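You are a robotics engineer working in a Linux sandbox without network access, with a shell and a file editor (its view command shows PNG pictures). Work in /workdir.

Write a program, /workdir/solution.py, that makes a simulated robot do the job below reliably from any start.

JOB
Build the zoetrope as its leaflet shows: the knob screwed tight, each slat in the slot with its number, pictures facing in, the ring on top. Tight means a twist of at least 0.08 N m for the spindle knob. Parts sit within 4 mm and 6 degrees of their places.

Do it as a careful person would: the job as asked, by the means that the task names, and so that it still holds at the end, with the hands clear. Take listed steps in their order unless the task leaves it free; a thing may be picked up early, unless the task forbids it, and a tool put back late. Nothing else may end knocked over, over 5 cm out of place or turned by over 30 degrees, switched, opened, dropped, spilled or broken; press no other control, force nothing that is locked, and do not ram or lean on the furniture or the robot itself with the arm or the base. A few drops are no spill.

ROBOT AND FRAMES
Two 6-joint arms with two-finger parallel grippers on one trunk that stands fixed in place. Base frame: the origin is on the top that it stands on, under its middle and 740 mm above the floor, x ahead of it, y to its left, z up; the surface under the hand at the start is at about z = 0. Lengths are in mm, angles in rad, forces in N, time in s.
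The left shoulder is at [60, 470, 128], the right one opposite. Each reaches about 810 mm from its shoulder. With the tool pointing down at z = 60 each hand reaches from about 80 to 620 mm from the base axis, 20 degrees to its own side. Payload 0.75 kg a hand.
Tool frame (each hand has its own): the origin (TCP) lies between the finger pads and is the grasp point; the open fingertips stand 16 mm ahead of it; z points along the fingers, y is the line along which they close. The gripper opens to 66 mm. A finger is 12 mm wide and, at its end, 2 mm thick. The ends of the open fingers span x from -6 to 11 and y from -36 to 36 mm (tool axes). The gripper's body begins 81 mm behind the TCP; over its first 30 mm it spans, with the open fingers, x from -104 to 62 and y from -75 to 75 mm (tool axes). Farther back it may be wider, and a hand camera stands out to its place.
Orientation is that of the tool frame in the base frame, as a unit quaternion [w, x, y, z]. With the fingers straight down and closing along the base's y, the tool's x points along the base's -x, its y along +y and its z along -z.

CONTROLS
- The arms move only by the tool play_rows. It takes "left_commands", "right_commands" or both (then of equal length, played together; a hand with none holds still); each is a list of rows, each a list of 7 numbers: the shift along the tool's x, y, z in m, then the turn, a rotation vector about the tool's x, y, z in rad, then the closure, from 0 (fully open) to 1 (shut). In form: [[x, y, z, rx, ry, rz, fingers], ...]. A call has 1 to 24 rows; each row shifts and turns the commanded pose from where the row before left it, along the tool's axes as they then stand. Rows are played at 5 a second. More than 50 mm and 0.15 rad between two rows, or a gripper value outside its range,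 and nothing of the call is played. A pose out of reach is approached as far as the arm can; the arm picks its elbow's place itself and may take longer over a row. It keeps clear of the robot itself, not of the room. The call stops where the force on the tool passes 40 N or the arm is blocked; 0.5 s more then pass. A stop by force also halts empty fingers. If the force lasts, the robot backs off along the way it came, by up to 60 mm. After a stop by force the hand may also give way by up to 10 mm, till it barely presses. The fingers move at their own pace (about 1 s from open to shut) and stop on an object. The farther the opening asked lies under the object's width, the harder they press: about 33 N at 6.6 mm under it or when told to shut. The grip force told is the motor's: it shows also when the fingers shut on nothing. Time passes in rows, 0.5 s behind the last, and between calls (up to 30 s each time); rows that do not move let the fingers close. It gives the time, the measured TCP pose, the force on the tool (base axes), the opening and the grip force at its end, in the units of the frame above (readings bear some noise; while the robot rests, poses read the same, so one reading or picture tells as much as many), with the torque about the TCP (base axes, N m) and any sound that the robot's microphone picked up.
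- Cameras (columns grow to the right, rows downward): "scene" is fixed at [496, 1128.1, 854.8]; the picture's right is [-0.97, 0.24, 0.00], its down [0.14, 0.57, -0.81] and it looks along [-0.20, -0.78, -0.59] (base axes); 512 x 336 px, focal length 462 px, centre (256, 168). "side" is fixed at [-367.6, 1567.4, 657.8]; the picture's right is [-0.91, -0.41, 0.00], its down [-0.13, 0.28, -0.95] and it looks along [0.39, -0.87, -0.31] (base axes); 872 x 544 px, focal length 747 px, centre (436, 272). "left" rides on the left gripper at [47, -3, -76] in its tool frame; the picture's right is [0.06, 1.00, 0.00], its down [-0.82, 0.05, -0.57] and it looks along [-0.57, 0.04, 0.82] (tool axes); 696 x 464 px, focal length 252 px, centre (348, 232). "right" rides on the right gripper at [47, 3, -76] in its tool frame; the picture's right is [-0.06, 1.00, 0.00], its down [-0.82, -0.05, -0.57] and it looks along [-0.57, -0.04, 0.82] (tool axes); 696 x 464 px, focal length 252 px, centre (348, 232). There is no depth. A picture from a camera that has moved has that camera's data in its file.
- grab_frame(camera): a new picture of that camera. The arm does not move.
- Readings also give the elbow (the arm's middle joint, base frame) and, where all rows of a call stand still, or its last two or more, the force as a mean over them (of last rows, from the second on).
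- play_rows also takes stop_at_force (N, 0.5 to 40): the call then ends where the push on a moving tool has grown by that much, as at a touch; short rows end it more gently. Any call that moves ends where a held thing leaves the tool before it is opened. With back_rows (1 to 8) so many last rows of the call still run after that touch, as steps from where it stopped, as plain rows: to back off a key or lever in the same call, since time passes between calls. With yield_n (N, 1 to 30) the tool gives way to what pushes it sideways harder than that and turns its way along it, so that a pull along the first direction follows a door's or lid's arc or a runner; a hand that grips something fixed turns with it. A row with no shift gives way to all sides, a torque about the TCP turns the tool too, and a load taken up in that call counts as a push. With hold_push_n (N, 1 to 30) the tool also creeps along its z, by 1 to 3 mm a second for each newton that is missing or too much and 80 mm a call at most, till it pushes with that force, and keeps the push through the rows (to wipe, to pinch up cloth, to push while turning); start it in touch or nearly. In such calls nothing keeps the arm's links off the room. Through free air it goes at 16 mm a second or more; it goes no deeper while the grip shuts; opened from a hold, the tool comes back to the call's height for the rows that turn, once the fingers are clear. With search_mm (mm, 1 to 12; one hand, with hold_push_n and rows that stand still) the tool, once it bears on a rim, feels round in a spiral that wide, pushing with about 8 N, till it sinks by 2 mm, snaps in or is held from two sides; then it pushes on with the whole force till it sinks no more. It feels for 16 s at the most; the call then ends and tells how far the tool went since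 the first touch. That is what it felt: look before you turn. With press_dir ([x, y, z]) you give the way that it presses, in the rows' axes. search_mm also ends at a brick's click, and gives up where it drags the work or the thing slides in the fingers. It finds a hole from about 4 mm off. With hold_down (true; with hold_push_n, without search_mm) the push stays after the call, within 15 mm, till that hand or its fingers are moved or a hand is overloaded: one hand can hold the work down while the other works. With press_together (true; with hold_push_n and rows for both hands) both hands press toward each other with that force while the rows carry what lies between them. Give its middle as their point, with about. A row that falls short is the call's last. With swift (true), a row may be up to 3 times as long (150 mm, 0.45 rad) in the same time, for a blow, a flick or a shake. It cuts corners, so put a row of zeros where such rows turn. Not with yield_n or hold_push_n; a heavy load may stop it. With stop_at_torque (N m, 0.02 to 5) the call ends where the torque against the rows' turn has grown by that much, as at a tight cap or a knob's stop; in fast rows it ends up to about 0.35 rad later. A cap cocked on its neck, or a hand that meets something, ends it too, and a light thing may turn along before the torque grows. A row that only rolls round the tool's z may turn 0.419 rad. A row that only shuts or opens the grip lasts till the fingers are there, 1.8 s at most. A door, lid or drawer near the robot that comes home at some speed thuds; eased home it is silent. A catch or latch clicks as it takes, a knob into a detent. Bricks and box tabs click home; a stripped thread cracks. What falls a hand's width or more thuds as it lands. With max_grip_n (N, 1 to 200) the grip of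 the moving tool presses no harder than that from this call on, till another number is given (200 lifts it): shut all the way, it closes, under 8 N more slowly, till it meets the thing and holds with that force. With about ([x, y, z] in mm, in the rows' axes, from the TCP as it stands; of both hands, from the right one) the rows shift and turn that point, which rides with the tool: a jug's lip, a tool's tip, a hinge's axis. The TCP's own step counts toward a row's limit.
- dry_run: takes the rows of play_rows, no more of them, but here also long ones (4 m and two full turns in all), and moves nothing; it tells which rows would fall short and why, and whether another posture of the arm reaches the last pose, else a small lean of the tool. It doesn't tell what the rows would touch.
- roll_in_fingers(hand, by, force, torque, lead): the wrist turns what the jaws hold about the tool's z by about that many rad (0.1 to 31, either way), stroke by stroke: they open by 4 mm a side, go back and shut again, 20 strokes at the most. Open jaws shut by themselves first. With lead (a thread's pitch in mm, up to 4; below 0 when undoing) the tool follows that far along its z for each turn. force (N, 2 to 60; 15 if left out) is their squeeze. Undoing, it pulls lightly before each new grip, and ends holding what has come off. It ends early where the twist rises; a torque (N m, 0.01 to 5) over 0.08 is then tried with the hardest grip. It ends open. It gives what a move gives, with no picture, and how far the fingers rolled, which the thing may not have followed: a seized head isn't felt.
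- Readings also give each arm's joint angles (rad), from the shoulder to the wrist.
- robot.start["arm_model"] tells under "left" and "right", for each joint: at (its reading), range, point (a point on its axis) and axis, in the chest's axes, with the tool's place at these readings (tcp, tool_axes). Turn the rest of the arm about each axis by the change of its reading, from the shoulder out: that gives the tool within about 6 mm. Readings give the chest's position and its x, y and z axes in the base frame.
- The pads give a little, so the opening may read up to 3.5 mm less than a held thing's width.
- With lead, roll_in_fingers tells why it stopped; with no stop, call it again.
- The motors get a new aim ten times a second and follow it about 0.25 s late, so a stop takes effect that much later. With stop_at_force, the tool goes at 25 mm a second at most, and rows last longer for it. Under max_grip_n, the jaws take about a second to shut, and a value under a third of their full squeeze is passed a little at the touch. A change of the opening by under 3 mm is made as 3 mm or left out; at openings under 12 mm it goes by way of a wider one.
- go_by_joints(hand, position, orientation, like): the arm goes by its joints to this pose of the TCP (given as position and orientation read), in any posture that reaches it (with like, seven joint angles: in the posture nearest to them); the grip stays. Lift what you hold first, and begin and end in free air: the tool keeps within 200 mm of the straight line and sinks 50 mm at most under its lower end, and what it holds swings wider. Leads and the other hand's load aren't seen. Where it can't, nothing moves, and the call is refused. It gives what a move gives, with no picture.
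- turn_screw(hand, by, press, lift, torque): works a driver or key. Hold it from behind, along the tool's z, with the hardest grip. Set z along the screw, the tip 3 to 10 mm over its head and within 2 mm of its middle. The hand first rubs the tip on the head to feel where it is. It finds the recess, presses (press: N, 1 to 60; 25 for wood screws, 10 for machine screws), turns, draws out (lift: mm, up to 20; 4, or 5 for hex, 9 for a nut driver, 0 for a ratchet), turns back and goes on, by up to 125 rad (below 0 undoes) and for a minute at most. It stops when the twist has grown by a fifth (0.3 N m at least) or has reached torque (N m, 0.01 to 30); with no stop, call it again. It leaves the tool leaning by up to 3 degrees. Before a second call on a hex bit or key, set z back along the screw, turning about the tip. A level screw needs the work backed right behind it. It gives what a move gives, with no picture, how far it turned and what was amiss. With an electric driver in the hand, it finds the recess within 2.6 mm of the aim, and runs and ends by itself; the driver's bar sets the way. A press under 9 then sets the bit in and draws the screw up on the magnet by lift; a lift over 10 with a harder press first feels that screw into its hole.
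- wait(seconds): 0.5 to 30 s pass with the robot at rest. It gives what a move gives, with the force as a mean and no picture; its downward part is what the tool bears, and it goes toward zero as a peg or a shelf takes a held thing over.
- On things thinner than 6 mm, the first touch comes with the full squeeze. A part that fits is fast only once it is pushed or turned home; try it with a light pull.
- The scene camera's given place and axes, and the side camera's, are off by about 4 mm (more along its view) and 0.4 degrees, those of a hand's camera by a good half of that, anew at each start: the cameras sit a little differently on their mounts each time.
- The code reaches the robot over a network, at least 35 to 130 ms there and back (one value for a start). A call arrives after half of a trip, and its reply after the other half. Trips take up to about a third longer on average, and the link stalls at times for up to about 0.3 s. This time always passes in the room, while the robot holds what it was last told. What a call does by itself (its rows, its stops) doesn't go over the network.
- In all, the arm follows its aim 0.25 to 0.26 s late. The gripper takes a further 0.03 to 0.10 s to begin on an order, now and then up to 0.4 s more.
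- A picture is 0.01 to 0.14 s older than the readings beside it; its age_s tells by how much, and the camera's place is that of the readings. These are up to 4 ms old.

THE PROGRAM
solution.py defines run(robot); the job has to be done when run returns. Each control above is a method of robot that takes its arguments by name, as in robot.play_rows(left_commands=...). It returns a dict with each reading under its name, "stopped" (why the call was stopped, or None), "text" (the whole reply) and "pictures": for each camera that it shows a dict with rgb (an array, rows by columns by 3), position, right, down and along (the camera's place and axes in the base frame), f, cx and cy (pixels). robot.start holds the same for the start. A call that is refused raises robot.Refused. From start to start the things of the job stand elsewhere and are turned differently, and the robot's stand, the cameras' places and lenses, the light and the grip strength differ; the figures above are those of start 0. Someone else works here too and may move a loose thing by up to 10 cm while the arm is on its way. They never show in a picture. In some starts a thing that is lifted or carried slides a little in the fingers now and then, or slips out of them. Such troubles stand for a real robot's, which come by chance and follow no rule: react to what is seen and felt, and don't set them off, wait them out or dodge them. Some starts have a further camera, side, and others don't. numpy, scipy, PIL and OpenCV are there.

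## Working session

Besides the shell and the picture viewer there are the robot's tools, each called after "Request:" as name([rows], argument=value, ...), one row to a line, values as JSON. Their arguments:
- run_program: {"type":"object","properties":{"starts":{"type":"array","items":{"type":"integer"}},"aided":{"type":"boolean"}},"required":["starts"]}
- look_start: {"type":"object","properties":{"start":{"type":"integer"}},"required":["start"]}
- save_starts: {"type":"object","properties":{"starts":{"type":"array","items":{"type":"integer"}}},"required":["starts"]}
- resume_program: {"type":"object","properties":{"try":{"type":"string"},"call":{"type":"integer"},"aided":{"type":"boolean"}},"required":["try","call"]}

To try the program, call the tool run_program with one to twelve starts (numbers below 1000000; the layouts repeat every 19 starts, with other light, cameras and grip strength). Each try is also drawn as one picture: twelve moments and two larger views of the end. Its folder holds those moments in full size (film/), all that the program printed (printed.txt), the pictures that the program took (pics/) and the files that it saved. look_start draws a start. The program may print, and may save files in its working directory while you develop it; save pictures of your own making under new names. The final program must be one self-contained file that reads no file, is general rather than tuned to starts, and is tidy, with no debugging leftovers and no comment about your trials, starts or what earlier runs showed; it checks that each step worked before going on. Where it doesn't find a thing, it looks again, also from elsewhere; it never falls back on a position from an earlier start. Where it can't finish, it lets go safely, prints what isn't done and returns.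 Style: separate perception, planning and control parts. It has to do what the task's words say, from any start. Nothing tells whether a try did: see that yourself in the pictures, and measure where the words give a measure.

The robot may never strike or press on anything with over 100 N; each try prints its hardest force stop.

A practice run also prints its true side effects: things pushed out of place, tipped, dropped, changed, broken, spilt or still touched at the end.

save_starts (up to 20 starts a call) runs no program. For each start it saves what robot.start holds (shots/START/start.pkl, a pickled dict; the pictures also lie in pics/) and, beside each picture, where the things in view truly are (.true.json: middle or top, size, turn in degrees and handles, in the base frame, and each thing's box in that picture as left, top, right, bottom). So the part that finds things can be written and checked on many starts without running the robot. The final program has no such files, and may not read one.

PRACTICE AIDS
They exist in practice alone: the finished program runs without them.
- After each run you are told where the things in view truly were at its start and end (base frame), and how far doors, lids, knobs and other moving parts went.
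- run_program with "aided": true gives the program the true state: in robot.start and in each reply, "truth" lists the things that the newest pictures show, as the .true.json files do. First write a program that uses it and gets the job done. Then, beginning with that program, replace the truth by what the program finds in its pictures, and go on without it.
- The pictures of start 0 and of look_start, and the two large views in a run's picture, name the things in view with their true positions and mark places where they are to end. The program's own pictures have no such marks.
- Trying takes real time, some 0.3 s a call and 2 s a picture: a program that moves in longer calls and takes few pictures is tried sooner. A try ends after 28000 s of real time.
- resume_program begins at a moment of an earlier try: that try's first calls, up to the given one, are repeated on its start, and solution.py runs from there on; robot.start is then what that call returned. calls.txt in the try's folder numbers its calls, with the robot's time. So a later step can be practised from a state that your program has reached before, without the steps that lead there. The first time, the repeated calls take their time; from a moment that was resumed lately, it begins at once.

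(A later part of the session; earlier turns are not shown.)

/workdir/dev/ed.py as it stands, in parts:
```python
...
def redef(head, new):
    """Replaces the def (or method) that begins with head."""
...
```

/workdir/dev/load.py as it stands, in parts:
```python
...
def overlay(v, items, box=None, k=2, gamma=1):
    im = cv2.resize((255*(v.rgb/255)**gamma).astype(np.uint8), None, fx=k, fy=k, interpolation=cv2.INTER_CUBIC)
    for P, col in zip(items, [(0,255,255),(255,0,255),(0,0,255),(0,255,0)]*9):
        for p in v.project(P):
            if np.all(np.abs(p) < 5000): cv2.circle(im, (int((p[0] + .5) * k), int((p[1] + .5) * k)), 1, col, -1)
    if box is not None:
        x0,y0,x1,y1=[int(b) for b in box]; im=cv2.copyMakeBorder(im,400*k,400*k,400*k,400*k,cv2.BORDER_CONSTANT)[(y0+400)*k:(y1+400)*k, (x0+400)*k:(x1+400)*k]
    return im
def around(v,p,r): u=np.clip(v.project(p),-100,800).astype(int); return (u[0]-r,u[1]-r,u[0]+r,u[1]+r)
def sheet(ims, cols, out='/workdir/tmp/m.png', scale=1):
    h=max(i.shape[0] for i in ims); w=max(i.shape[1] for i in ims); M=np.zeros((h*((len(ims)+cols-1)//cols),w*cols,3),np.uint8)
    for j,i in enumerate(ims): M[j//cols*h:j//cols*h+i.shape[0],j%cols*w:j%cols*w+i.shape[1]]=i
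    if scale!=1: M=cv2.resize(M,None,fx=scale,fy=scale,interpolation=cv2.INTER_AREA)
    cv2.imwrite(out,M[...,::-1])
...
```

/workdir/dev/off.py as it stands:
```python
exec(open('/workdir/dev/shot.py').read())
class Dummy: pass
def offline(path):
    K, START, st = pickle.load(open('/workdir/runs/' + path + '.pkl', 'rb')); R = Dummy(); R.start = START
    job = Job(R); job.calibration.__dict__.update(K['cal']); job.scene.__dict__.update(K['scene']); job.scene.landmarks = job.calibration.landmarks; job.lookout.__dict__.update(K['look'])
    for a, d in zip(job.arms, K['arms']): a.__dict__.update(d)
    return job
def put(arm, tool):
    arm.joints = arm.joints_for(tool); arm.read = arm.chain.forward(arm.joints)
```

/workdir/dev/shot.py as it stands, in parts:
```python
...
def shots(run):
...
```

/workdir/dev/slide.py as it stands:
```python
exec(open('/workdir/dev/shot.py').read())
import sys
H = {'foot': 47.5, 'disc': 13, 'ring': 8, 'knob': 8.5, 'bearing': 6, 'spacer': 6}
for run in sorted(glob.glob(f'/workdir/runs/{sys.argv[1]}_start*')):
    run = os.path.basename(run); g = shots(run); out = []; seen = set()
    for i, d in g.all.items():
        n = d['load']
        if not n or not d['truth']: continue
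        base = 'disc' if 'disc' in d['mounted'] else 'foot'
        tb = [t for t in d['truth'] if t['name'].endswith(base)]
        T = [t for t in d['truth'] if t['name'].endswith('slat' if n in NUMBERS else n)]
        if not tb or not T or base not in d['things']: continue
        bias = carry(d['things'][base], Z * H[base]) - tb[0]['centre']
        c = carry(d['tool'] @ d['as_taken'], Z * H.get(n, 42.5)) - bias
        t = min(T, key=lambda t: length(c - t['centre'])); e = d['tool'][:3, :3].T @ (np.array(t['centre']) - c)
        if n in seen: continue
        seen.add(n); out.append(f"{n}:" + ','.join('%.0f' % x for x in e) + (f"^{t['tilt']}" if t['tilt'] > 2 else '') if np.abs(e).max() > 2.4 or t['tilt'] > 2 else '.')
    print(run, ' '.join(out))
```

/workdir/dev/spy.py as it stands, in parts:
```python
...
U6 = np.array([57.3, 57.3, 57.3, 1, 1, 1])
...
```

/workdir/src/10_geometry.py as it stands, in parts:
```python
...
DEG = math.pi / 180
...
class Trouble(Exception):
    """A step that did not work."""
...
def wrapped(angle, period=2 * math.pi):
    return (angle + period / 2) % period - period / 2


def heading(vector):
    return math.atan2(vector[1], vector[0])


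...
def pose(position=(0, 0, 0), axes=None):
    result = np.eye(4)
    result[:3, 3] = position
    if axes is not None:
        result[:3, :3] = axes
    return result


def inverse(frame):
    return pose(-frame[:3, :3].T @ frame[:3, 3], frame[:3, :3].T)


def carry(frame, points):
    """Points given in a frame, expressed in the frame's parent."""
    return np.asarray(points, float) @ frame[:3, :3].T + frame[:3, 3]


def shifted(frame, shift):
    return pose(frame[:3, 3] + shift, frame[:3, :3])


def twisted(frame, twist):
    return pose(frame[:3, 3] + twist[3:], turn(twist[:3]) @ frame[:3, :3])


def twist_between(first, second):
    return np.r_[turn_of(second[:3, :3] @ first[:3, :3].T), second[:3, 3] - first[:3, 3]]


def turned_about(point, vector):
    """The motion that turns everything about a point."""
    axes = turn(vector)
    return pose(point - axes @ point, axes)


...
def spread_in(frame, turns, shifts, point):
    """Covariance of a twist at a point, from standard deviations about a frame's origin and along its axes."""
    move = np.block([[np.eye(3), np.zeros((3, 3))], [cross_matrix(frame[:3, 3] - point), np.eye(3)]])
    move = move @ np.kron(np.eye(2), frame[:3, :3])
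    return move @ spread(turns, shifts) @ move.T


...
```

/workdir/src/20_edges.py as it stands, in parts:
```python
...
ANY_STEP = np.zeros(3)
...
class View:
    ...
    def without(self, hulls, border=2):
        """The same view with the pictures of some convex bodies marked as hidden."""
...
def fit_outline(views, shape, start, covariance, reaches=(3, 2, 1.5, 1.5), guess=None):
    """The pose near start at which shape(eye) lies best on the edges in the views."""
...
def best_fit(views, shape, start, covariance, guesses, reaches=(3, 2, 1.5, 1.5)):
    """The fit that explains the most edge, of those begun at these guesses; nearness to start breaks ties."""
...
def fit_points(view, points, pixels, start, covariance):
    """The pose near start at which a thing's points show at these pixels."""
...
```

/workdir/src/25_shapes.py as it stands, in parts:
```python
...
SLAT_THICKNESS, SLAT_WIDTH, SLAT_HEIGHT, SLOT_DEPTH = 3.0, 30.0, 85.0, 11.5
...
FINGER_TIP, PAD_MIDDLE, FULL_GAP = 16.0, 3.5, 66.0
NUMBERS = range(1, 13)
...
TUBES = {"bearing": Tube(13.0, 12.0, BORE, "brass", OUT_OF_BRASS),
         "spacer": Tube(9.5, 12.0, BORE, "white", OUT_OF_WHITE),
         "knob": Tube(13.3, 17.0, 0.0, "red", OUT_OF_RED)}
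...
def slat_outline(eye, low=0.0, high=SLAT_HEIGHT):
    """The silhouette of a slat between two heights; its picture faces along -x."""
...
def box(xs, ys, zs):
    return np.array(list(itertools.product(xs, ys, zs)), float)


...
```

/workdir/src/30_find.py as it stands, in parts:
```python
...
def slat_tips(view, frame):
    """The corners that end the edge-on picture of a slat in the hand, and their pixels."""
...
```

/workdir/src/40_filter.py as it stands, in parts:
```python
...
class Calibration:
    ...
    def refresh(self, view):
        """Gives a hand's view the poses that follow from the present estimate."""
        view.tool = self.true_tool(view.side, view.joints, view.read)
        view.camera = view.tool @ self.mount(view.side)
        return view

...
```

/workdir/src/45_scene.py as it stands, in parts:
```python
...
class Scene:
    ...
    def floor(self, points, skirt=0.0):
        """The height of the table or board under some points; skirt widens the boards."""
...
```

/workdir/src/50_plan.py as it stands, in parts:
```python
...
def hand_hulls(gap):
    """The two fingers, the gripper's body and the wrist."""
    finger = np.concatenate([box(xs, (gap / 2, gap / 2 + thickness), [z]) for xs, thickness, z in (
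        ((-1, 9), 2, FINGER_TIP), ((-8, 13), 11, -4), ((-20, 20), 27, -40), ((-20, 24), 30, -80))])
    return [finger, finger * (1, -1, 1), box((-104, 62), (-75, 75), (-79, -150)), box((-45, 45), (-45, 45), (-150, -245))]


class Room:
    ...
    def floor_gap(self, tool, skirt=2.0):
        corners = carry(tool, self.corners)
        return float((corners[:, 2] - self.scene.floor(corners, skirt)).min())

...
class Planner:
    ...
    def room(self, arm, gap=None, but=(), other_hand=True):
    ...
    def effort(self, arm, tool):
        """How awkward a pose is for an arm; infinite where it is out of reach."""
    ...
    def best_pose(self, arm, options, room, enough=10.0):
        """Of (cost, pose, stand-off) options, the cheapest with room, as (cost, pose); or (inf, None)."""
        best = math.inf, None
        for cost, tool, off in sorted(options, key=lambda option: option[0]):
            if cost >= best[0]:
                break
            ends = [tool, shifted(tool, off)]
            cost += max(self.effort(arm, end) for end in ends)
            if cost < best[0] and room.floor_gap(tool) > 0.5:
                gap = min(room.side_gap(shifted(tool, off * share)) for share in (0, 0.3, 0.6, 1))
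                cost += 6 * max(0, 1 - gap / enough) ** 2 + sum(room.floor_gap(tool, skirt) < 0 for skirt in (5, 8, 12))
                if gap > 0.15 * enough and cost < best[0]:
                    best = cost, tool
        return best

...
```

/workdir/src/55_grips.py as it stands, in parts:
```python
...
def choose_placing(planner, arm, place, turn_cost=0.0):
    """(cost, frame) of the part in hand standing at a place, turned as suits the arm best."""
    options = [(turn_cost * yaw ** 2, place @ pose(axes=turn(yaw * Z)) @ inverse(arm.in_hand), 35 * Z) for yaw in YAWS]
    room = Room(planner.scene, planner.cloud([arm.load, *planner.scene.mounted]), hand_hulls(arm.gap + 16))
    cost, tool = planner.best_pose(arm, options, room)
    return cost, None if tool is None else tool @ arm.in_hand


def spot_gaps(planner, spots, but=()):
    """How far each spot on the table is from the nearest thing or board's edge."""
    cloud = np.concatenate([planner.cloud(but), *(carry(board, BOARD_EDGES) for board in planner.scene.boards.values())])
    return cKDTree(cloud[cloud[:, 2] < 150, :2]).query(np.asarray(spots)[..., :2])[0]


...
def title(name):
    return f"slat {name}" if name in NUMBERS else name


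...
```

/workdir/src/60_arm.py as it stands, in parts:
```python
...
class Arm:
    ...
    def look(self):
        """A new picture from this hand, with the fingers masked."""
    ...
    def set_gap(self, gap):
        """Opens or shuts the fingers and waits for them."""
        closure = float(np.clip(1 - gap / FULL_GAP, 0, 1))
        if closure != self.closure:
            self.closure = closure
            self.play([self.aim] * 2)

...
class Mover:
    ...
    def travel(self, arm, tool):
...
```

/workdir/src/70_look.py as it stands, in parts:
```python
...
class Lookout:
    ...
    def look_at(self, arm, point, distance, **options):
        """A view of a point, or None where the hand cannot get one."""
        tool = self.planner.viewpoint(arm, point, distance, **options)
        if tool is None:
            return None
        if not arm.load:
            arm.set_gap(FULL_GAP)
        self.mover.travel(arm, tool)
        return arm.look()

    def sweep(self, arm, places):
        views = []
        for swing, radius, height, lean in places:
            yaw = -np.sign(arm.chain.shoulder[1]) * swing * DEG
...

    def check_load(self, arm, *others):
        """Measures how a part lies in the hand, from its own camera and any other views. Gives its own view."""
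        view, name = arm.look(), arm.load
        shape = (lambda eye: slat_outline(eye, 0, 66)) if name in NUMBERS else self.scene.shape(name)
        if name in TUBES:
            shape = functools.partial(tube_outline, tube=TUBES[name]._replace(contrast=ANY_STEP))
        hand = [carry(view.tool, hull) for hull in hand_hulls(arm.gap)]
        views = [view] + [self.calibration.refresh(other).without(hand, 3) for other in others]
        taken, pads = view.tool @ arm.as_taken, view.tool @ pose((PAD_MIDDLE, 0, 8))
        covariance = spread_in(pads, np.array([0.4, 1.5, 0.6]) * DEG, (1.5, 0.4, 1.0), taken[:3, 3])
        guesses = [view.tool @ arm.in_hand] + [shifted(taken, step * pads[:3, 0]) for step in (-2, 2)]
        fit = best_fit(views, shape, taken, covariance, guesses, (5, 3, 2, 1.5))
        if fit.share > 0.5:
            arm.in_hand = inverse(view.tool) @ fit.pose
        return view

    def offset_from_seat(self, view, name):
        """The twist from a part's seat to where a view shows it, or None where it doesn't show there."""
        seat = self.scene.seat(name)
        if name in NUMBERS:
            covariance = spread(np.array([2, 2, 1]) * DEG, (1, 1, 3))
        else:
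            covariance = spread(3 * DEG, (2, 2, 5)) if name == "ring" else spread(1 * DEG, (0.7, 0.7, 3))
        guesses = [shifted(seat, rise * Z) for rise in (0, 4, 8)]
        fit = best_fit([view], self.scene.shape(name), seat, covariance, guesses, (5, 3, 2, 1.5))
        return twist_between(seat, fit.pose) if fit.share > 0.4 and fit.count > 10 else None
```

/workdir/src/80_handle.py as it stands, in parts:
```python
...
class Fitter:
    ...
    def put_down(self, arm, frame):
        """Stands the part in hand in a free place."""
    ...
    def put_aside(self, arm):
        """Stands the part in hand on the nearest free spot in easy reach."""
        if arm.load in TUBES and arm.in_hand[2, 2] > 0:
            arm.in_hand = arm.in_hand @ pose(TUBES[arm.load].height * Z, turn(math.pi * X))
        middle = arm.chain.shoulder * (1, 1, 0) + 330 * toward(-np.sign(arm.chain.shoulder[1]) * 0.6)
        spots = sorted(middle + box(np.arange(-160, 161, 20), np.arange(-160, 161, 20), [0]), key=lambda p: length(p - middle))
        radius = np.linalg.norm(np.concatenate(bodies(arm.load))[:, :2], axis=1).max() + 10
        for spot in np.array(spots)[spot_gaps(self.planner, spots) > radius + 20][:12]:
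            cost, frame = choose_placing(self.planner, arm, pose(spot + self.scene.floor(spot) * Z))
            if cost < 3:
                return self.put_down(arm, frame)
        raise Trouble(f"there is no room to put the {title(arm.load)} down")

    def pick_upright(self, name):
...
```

```bash
cd /workdir
cat > tmp/e.py <<'EOF'
import sys; sys.path.insert(0,'dev'); from ed import *
redef('    def check_load', '''    def check_load(self, arm, *others):
        """Measures how a part lies in the hand, from its own camera and any other views. Gives its own view."""
        view, name = arm.look(), arm.load
        hand = [carry(view.tool, hull) for hull in hand_hulls(arm.gap)]
        views = [view] + [self.calibration.refresh(other).without(hand, 3) for other in others]
        start, pads = view.tool @ arm.as_taken, view.tool @ pose((PAD_MIDDLE, 0, 8))

        def play(pivot, slide):
            return spread_in(pads, np.array([0.5, pivot, 0.6]) * DEG, (slide, 0.4, 0.8 * slide), start[:3, 3])

        if name in NUMBERS:
            start = fit_points(view, *slat_tips(view, start), start, 4 * play(0.25, 4.5))
            fit = fit_outline(views, lambda eye: slat_outline(eye, 0, 66), start, play(0.4, 0.5))
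        else:
            shape = self.scene.shape(name)
            if name in TUBES:
                shape = functools.partial(tube_outline, tube=TUBES[name]._replace(contrast=ANY_STEP))
            guesses = [shifted(start, pads[:3, :3] @ slide) for slide in box((0, -2.5, 2.5, -5, 5), [0], (0, 4))]
            fit = best_fit(views, shape, start, play(1.5, 2.2), [arm.load_frame, *guesses], (5, 3, 2, 1.5))
        if fit.share > 0.5:
            arm.in_hand = inverse(view.tool) @ fit.pose
        return view

    def check_slat_face(self, arm):
        """Measures from the other hand how far a slat has swung in the fingers; its own camera sees it edge-on."""
        other, start = self.mover.other(arm), arm.load_frame
        middle, pads = carry(start, SLAT_HEIGHT / 2 * Z), arm.tool @ pose((PAD_MIDDLE, 0, 8))
        swing = 0.6 * wrapped(heading(start[:3, 0]) - heading(middle - other.chain.shoulder))
        view = self.look_at(other, middle, 200, swing=swing, lean=40 * DEG)
        if view is not None:
            view = view.without([carry(arm.tool, hull) for hull in hand_hulls(arm.gap)], 3)
            covariance = spread_in(pads, np.array([0.5, 8, 0.6]) * DEG, (4, 1, 4), start[:3, 3])
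            guesses = [turned_about(pads[:3, 3], pads[:3, 1] * angle * DEG) @ shifted(start, -drop * Z)
                       for angle in range(-12, 13, 4) for drop in (0, 5)]
            fit = best_fit([view], slat_outline, start, covariance, guesses, (5, 3, 2, 1.5))
            if fit.share > 0.7:
                change = twist_between(arm.in_hand, inverse(arm.tool) @ fit.pose)
                arm.in_hand = arm.as_taken = twisted(arm.in_hand, change * (0, 1, 0, 1, 0, 1))
''')
sub('''        if not arm.load:
            arm.set_gap(FULL_GAP)
        self.mover.travel(arm, tool)
        return arm.look()
''', '''        if not arm.load:
            arm.set_gap(FULL_GAP)
        try:
            self.mover.travel(arm, tool)
        except Trouble:
            return None
        return arm.look()
''')
sub('''            ends = [tool, shifted(tool, off)]
            cost += max(self.effort(arm, end) for end in ends)
            if cost < best[0] and room.floor_gap(tool) > 0.5:
''', '''            if room.floor_gap(tool) < 0.5:
                continue
            cost += max(self.effort(arm, end) for end in (tool, shifted(tool, off)))
            if cost < best[0]:
''')
sub('''        for spot in np.array(spots)[spot_gaps(self.planner, spots) > radius + 20][:12]:
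            cost, frame = choose_placing(self.planner, arm, pose(spot + self.scene.floor(spot) * Z))
            if cost < 3:
                return self.put_down(arm, frame)
        raise Trouble(f"there is no room to put the {title(arm.load)} down")
''', '''        best = math.inf, None
        for spot in np.array(spots)[spot_gaps(self.planner, spots) > radius + 20]:
            option = choose_placing(self.planner, arm, pose(spot + self.scene.floor(spot) * Z))
            best = min(best, option, key=lambda each: each[0])
            if best[0] < 2:
                break
        if best[1] is None:
            raise Trouble(f"there is no room to put the {title(arm.load)} down")
        self.put_down(arm, best[1])
''')
EOF
python tmp/e.py; cat > tmp/a.py <<'EOF'
exec(open('/workdir/dev/off.py').read())
H = {'foot': 47.5, 'disc': 13, 'ring': 8, 'knob': 8.5, 'bearing': 6, 'spacer': 6}
job = offline('023_start46/k_end'); L = job.lookout; E = {}
for run in sorted(glob.glob('/workdir/runs/02[23]_start*')):
    run = os.path.basename(run); g = shots(run)
    for i, d in g.all.items():
        n = d['load']
        if n not in H or not d['truth']: continue
        v = g(i); a = Dummy(); a.look = lambda: v; a.load = n; a.gap = v.gap; a.as_taken = v.as_taken; a.in_hand = v.in_hand; a.load_frame = v.tool @ v.in_hand
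        job.scene.mounted = d['mounted']; L.check_load(a)
        start, pads = v.tool @ v.as_taken, v.tool @ pose((PAD_MIDDLE, 0, 8))
        shape = functools.partial(tube_outline, tube=TUBES[n]._replace(contrast=ANY_STEP)) if n in TUBES else job.scene.shape(n)
        old = best_fit([v], shape, start, spread_in(pads, np.array([0.4, 1.5, 0.6]) * DEG, (1.5, 0.4, 1.0), start[:3, 3]), [v.tool @ v.in_hand] + [shifted(start, s * pads[:3, 0]) for s in (-2, 2)], (5, 3, 2, 1.5))
        e = twist_between(inverse(v.tool) @ old.pose, a.in_hand) * U6; s = twist_between(v.as_taken, a.in_hand) * U6
        E.setdefault(n, []).append(np.r_[e[[1, 3, 5]], s[[1, 3, 5]]])
        if np.abs(e[3:]).max() > 0.6: print(run, i, n, e, s, '%.2f' % old.share)
for n, e in E.items(): print(n, len(e), np.mean(e, 0), np.std(e, 0))
EOF
python tmp/a.py
```

```text
022_start1 34 bearing [ 0.13  0.08 -0.01 -0.5  -0.01  0.74] [ 0.05  1.28 -0.   -1.06 -0.03  1.74] 0.56
023_start50 35 bearing [-0.02 -0.24 -0.    0.63 -0.17  0.54] [0. 0. 0. 0. 0. 0.] 0.48
023_start50 100 ring [-1.19  0.3  -0.26  0.6   0.36 -2.06] [-0.75  0.1   0.18 -2.2   0.29 -1.5 ] 0.83
023_start56 51 knob [ 0.02  0.34 -0.01 -0.35  0.12  0.64] [-0.02 -0.2   0.01 -2.32 -0.09  1.97] 0.69
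bearing 17 [ 0.11 -0.07  0.21  0.81 -0.77  0.42] [0.41 0.23 0.23 0.71 0.64 0.66]
disc 26 [ 0.01  0.    0.   -0.27 -0.23 -0.05] [0.03 0.01 0.01 0.13 0.28 0.27]
spacer 13 [ 0.11 -0.01  0.03  0.19 -0.32  0.14] [0.35 0.05 0.15 0.41 0.37 0.49]
knob 13 [ 0.35 -0.19  0.33 -0.28 -1.78  1.84] [0.14 0.1  0.16 0.11 0.46 0.62]
ring 10 [ 0.01  0.06 -0.23 -0.27 -0.73 -0.72] [0.14 0.18 0.62 0.74 1.64 0.64]
```

```bash
cd /workdir && for d in runs/02[23]_start*; do echo -n "$(basename $d): "; for n in bearing disc spacer knob; do awk "/KEPT $n/{f=1;next} /KEPT/{f=0} f" $d/out.txt | awk '/tighten/{exit} 1' | grep -E "check_load|feel_round" | awk '{printf "%s", substr($3,1,1)}'; echo -n " "; done; echo -n " | "; for n in 1 2 3 4 5 6 7 8 9 10 11 12; do awk "/KEPT $n\$/{f=1;next} /KEPT/{f=0} f" $d/out.txt | grep -c "check_load" | tr -d '\n'; done; echo; done; cat > tmp/b.py <<'EOF'
exec(open('/workdir/dev/off.py').read())
for r, h in ((13.3, 17), (13.0, 17), (12.8, 17), (13.3, 16), (13.3, 15)):
  E = []; ims = []
  for run in sorted(glob.glob('/workdir/runs/02[23]_start*')):
    g = shots(os.path.basename(run))
    for i, d in g.all.items():
        if d['load'] != 'knob': continue
        v = g(i); start, pads = v.tool @ v.as_taken, v.tool @ pose((PAD_MIDDLE, 0, 8))
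        shape = functools.partial(tube_outline, tube=TUBES['knob']._replace(contrast=ANY_STEP, radius=r, height=h))
        f = best_fit([v], shape, start, spread_in(pads, np.array([0.4, 1.5, 0.6]) * DEG, (2.2, 0.4, 1.8), start[:3, 3]), [v.tool @ v.in_hand], (5, 3, 2, 1.5))
        E.append(np.r_[(twist_between(v.as_taken, inverse(v.tool) @ f.pose) * U6)[[1, 3, 5]], f.share, f.count])
        ims.append(overlay(v, [pts(shape, f.pose, v)], around(v, carry(f.pose, 17 * Z), 55), k=4, gamma=0.7))
  print(r, h, np.mean(E, 0), np.std(E, 0))
  if r == 13.3 and h == 17: sheet(ims[:3], 3)
EOF
python tmp/b.py
```

```text
022_start0: cf c c c  | 211111121110
022_start1: c cc c c  | 111111111113
022_start10: cf c c c  | 111121111123
022_start16: c c c c  | 111111111113
022_start4: c c c c  | 111111111112
022_start5:      | 000000000000
023_start40: cf c    | 000000000000
023_start41: c c c c  | 1111111122200
023_start43: cf c c c  | 111111111111
023_start45: c c    | 000000000000
023_start46: c cc cf c  | 111112111213
023_start49: c c c c  | 111111111211
023_start50: c c c c  | 111111111111
023_start51: c c    | 000000000000
023_start52: cf ccc c c  | 111111112111
023_start53: cf c    | 000000000000
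023_start55: c ccccc c c  | 211111112111
023_start56: cf cc c c  | 111111111111
13.3 17 [-0.27 -1.79  1.85  0.85 30.62] [0.11 0.46 0.63 0.05 2.43]
13.0 17 [-0.08 -0.98  0.48  0.85 31.15] [0.12 0.5  0.66 0.05 2.07]
12.8 17 [ 0.07 -0.43 -0.46  0.83 30.62] [0.12 0.52 0.67 0.07 2.76]
13.3 16 [-0.23 -1.25  0.24  0.86 30.62] [0.09 0.48 0.66 0.07 2.79]
13.3 15 [-0.25 -0.66 -1.44  0.87 30.69] [0.09 0.5  0.68 0.07 2.67]
```

View /workdir/tmp/m.png

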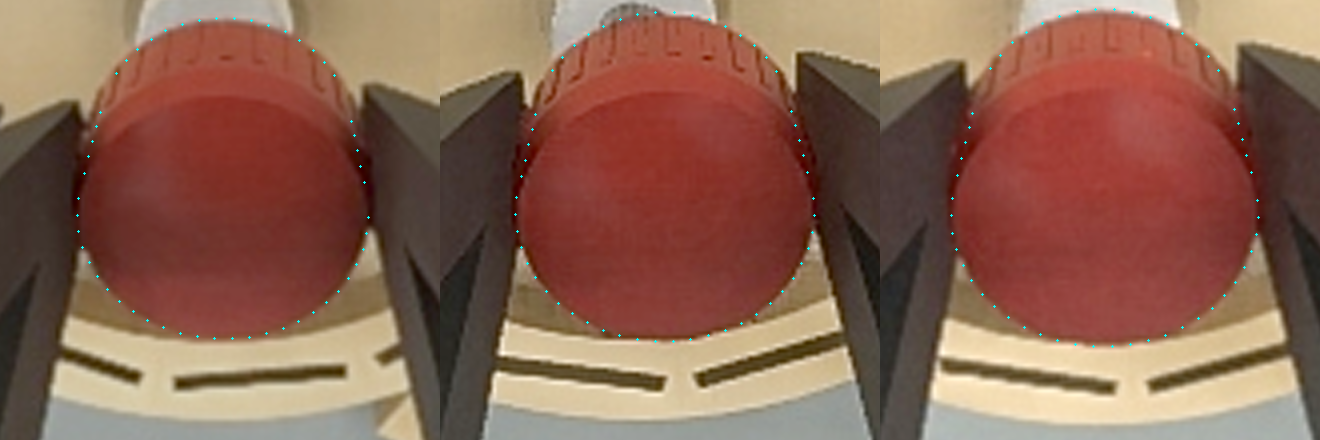

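```bash
cd /workdir && for s in 55 52 46; do awk '/KEPT disc/{f=1;next} /KEPT/{f=0} f' runs/023_start$s/out.txt | grep -E "check_load|sight|lower|settle" | cut -c1-190 | sed 's/  */ /g' | head -16; echo; done
```

```text
 141 222 sight v45 disc -> True fit(0.97,339) d[ 0.1 -0. 0. -0.1 0.4 0. ] m2 est [264.5 235.1 22.6] ^0.1>-81 true [265.0, 235.0, 22.0] ^0>-171.0
 149 233 check_load L -> v46 fit(0.72,173) d[-0.4 -0. -0.3 -0.1 -0.4 0.4] est [231.6 -1.9 119.7] ^0.3>-150 true [232.0, -1.0, 119.0] ^0>113.0
 151 237 sight v47 foot -> True fit(0.94,100) d[-0. 0. -0. -0. -0.2 -0.2] m0 est [232.9 -1. 47.5] ^0.0>-0 true [233.0, 0.0, 47.0] ^0>-85.0
 162 247 lower 14.7 went 5.8 [ 0.5 -0.7 93.9] gap 21.7
 165 248 check_load L -> v48 fit(0.71,169) d[-0.4 -0. -0.3 -0.2 -0.3 0.4] est [234.3 -0. 119.8] ^0.0>-150 true [235.0, 1.0, 119.0] ^0>113.0
 167 250 sight v49 foot -> True fit(0.96,105) d[ 0. -0. -0. 0.5 -0.1 -0.1] m1 est [233.2 -1.1 47.5] ^0.0>-0 true [233.0, 0.0, 47.0] ^0>-85.0
 172 254 lower 16.6 went 8.5 [-0.3 -0.4 93.2] gap 21.7
 175 256 check_load L -> v50 fit(0.71,168) d[-0.5 -0.1 -0.5 -0.2 -0.3 0.4] est [232.7 -1. 120. ] ^0.3>-151 true [233.0, 0.0, 119.0] ^0>113.0
 177 257 sight v51 foot -> True fit(0.96,102) d[-0. 0. 0. -0.1 0.2 0. ] m0 est [233.1 -0.9 47.5] ^0.0>-0 true [233.0, 0.0, 47.0] ^0>-85.0
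 180 261 lower 15.6 went 7.7 [ 0.3 0.1 93. ] gap 21.7
 183 262 check_load L -> v52 fit(0.70,167) d[-0.4 -0. -0.6 -0.1 -0.4 0.4] est [232.3 -0.5 120.6] ^0.1>-150 true [233.0, 0.0, 120.0] ^0>113.0
 185 263 sight v53 foot -> True fit(0.95,101) d[-0.1 0. 0. -0.4 -0.5 -0.4] m2 est [232.8 -1.2 47.5] ^0.0>-0 true [233.0, 0.0, 47.0] ^0>-85.0
 191 269 lower 17.6 went 12.2 [ 0.1 0.3 90.5] gap 21.7
 194 271 check_load L -> v54 fit(0.69,163) d[-0.5 -0.1 -0.3 -0.1 -0.4 0.4] est [231.9 -0.9 119.5] ^0.1>-150 true [233.0, 0.0, 119.0] ^0>113.0
 196 272 sight v55 foot -> True fit(0.96,102) d[-0. -0. -0. 0. -0. -0.1] m0 est [232.8 -1.2 47.5] ^0.0>-0 true [233.0, 0.0, 47.0] ^0>-85.0
 198 274 lower 17.9 went 13.2 [-0.5 0.6 89.8] gap 21.7

 133 231 sight v38 disc -> True fit(0.96,312) d[0.1 0.1 0.1 0. 0.2 0.3] m3 est [256.7 270.3 22.3] ^0.2>0 true [261.0, 269.0, 22.0] ^0>-90.0
 143 247 check_load L -> v39 fit(0.68,159) d[-0.3 0.2 -0.1 -0.3 -0.3 0.1] est [238.1 2.9 116.4] ^0.3>-150 true [240.0, 2.0, 115.0] ^1>114.0
 145 251 sight v40 foot -> True fit(1.00,102) d[ 0.1 -0. 0.2 -1.2 1.9 0.5] m1 est [236.4 2.3 47.5] ^0.0>-0 true [238.0, 2.0, 47.0] ^0>-104.0
 150 256 lower 15.7 went 8.8 [ 0.3 1. 92. ] gap 21.8
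 153 258 check_load L -> v41 fit(0.69,161) d[-0.3 0.2 0. -0.3 -0.3 0.1] est [237.1 2.9 119.9] ^0.3>-150 true [238.0, 2.0, 119.0] ^0>113.0
 155 259 sight v42 foot -> True fit(1.00,106) d[-0. 0. -0. -0.1 -0.4 -0.4] m1 est [236.4 2.2 47.5] ^0.0>-0 true [238.0, 2.0, 47.0] ^0>-104.0
 157 262 lower 17.6 went 8.4 [ 0.7 -0.2 94.2] gap 21.8
 160 264 check_load L -> v43 fit(0.70,162) d[-0.3 0.2 -0.1 -0.3 -0.3 0.1] est [237.9 2.5 119.8] ^0.2>-150 true [239.0, 1.0, 119.0] ^0>113.0
 162 265 sight v44 foot -> True fit(1.00,107) d[ 0. -0. 0. 0.1 -0.1 0. ] m0 est [236.5 2.1 47.5] ^0.0>-0 true [238.0, 2.0, 47.0] ^0>-104.0
 165 269 lower 15.2 went 9.8 [ 0.7 0.7 90.4] gap 21.8
 173 284 sight v45 disc -> True fit(1.00,401) d[-0.3 -0.1 -6.2 0.3 0.9 0.3] m2 est [236.5 2.6 61.2] ^0.3>-156 true [238.0, 2.0, 61.0] ^0>113.0
 175 287 sight v46 disc -> True fit(1.00,364) d[0.1 0. 0. 0.2 0.2 0.1] m1 est [236.5 2.6 61.3] ^0.2>-156 true [238.0, 2.0, 61.0] ^0>113.0

 109 176 sight v37 disc -> True fit(0.99,350) d[ 0.1 0. -0. -0.6 -0.1 0.2] m2 est [252.5 247.9 22.3] ^0.1>-0 true [246.0, 248.0, 22.0] ^0>-90.0
 120 192 check_load L -> v38 fit(0.72,183) d[-0.2 0.3 -1.8 -0.4 -0.1 -0.1] est [234.5 -0.8 113.3] ^0.7>-152 true [227.0, -1.0, 112.0] ^1>113.0
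 122 196 sight v39 foot -> True fit(0.95,96) d[ 0.2 0.1 0.2 -1.5 1.5 1.1] m3 est [235. -0.1 47.5] ^0.0>-0 true [228.0, 0.0, 47.0] ^0>-98.0
 125 199 lower 16.4 went 10.5 [ 0.2 0.9 91. ] gap 21.7
 128 201 check_load L -> v40 fit(0.74,186) d[-0.2 0.3 -3. -0.4 -0.1 -0.1] est [236. 0.1 120.1] ^0.1>-151 true [229.0, 0.0, 120.0] ^0>115.0
 130 202 sight v41 foot -> True fit(0.98,105) d[ 0. 0. -0.1 0. -0.1 -0.3] m1 est [235.2 -0.1 47.5] ^0.0>-0 true [228.0, 0.0, 47.0] ^0>-98.0
 133 205 lower 17.2 went 13.9 [ 0. 1. 88.3] gap 21.7
 141 220 sight v42 disc -> True fit(0.99,433) d[-0.1 -0.2 -3.8 -0.4 -0.5 0.5] m2 est [235. -0.2 61.3] ^0.2>-153 true [228.0, 0.0, 61.0] ^0>116.0
 143 223 sight v43 disc -> True fit(1.00,400) d[ 0. -0. 0. 0.4 0.3 0.3] m2 est [235.1 -0.2 61.4] ^0.2>-153 true [228.0, 0.0, 61.0] ^0>116.0
```

```bash
cd /workdir && wc -l src/* && ls dev
```

```text
   211 src/10_geometry.py
   212 src/20_edges.py
   161 src/25_shapes.py
   200 src/30_find.py
    53 src/35_read.py
   107 src/40_filter.py
    69 src/45_scene.py
   184 src/50_plan.py
   145 src/55_grips.py
   212 src/60_arm.py
   338 src/70_look.py
   396 src/80_handle.py
    65 src/90_job.py
  2353 total
base0.py
build.sh
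cal1.py
cal2.py
cal3.py
cal4.py
e1.py
e10.py
e11.py
e12.py
e13.py
e14.py
e2.py
e3.py
e4.py
e5.py
e6.py
e7.py
e8.py
e9.py
ed.py
hooks.py
kin0.py
lay.py
load.py
log0.py
mont.py
off.py
shot.py
slide.py
spy.py
srv.py
sum.sh
t1.py
t2.py
vis0.py
x0.py
```

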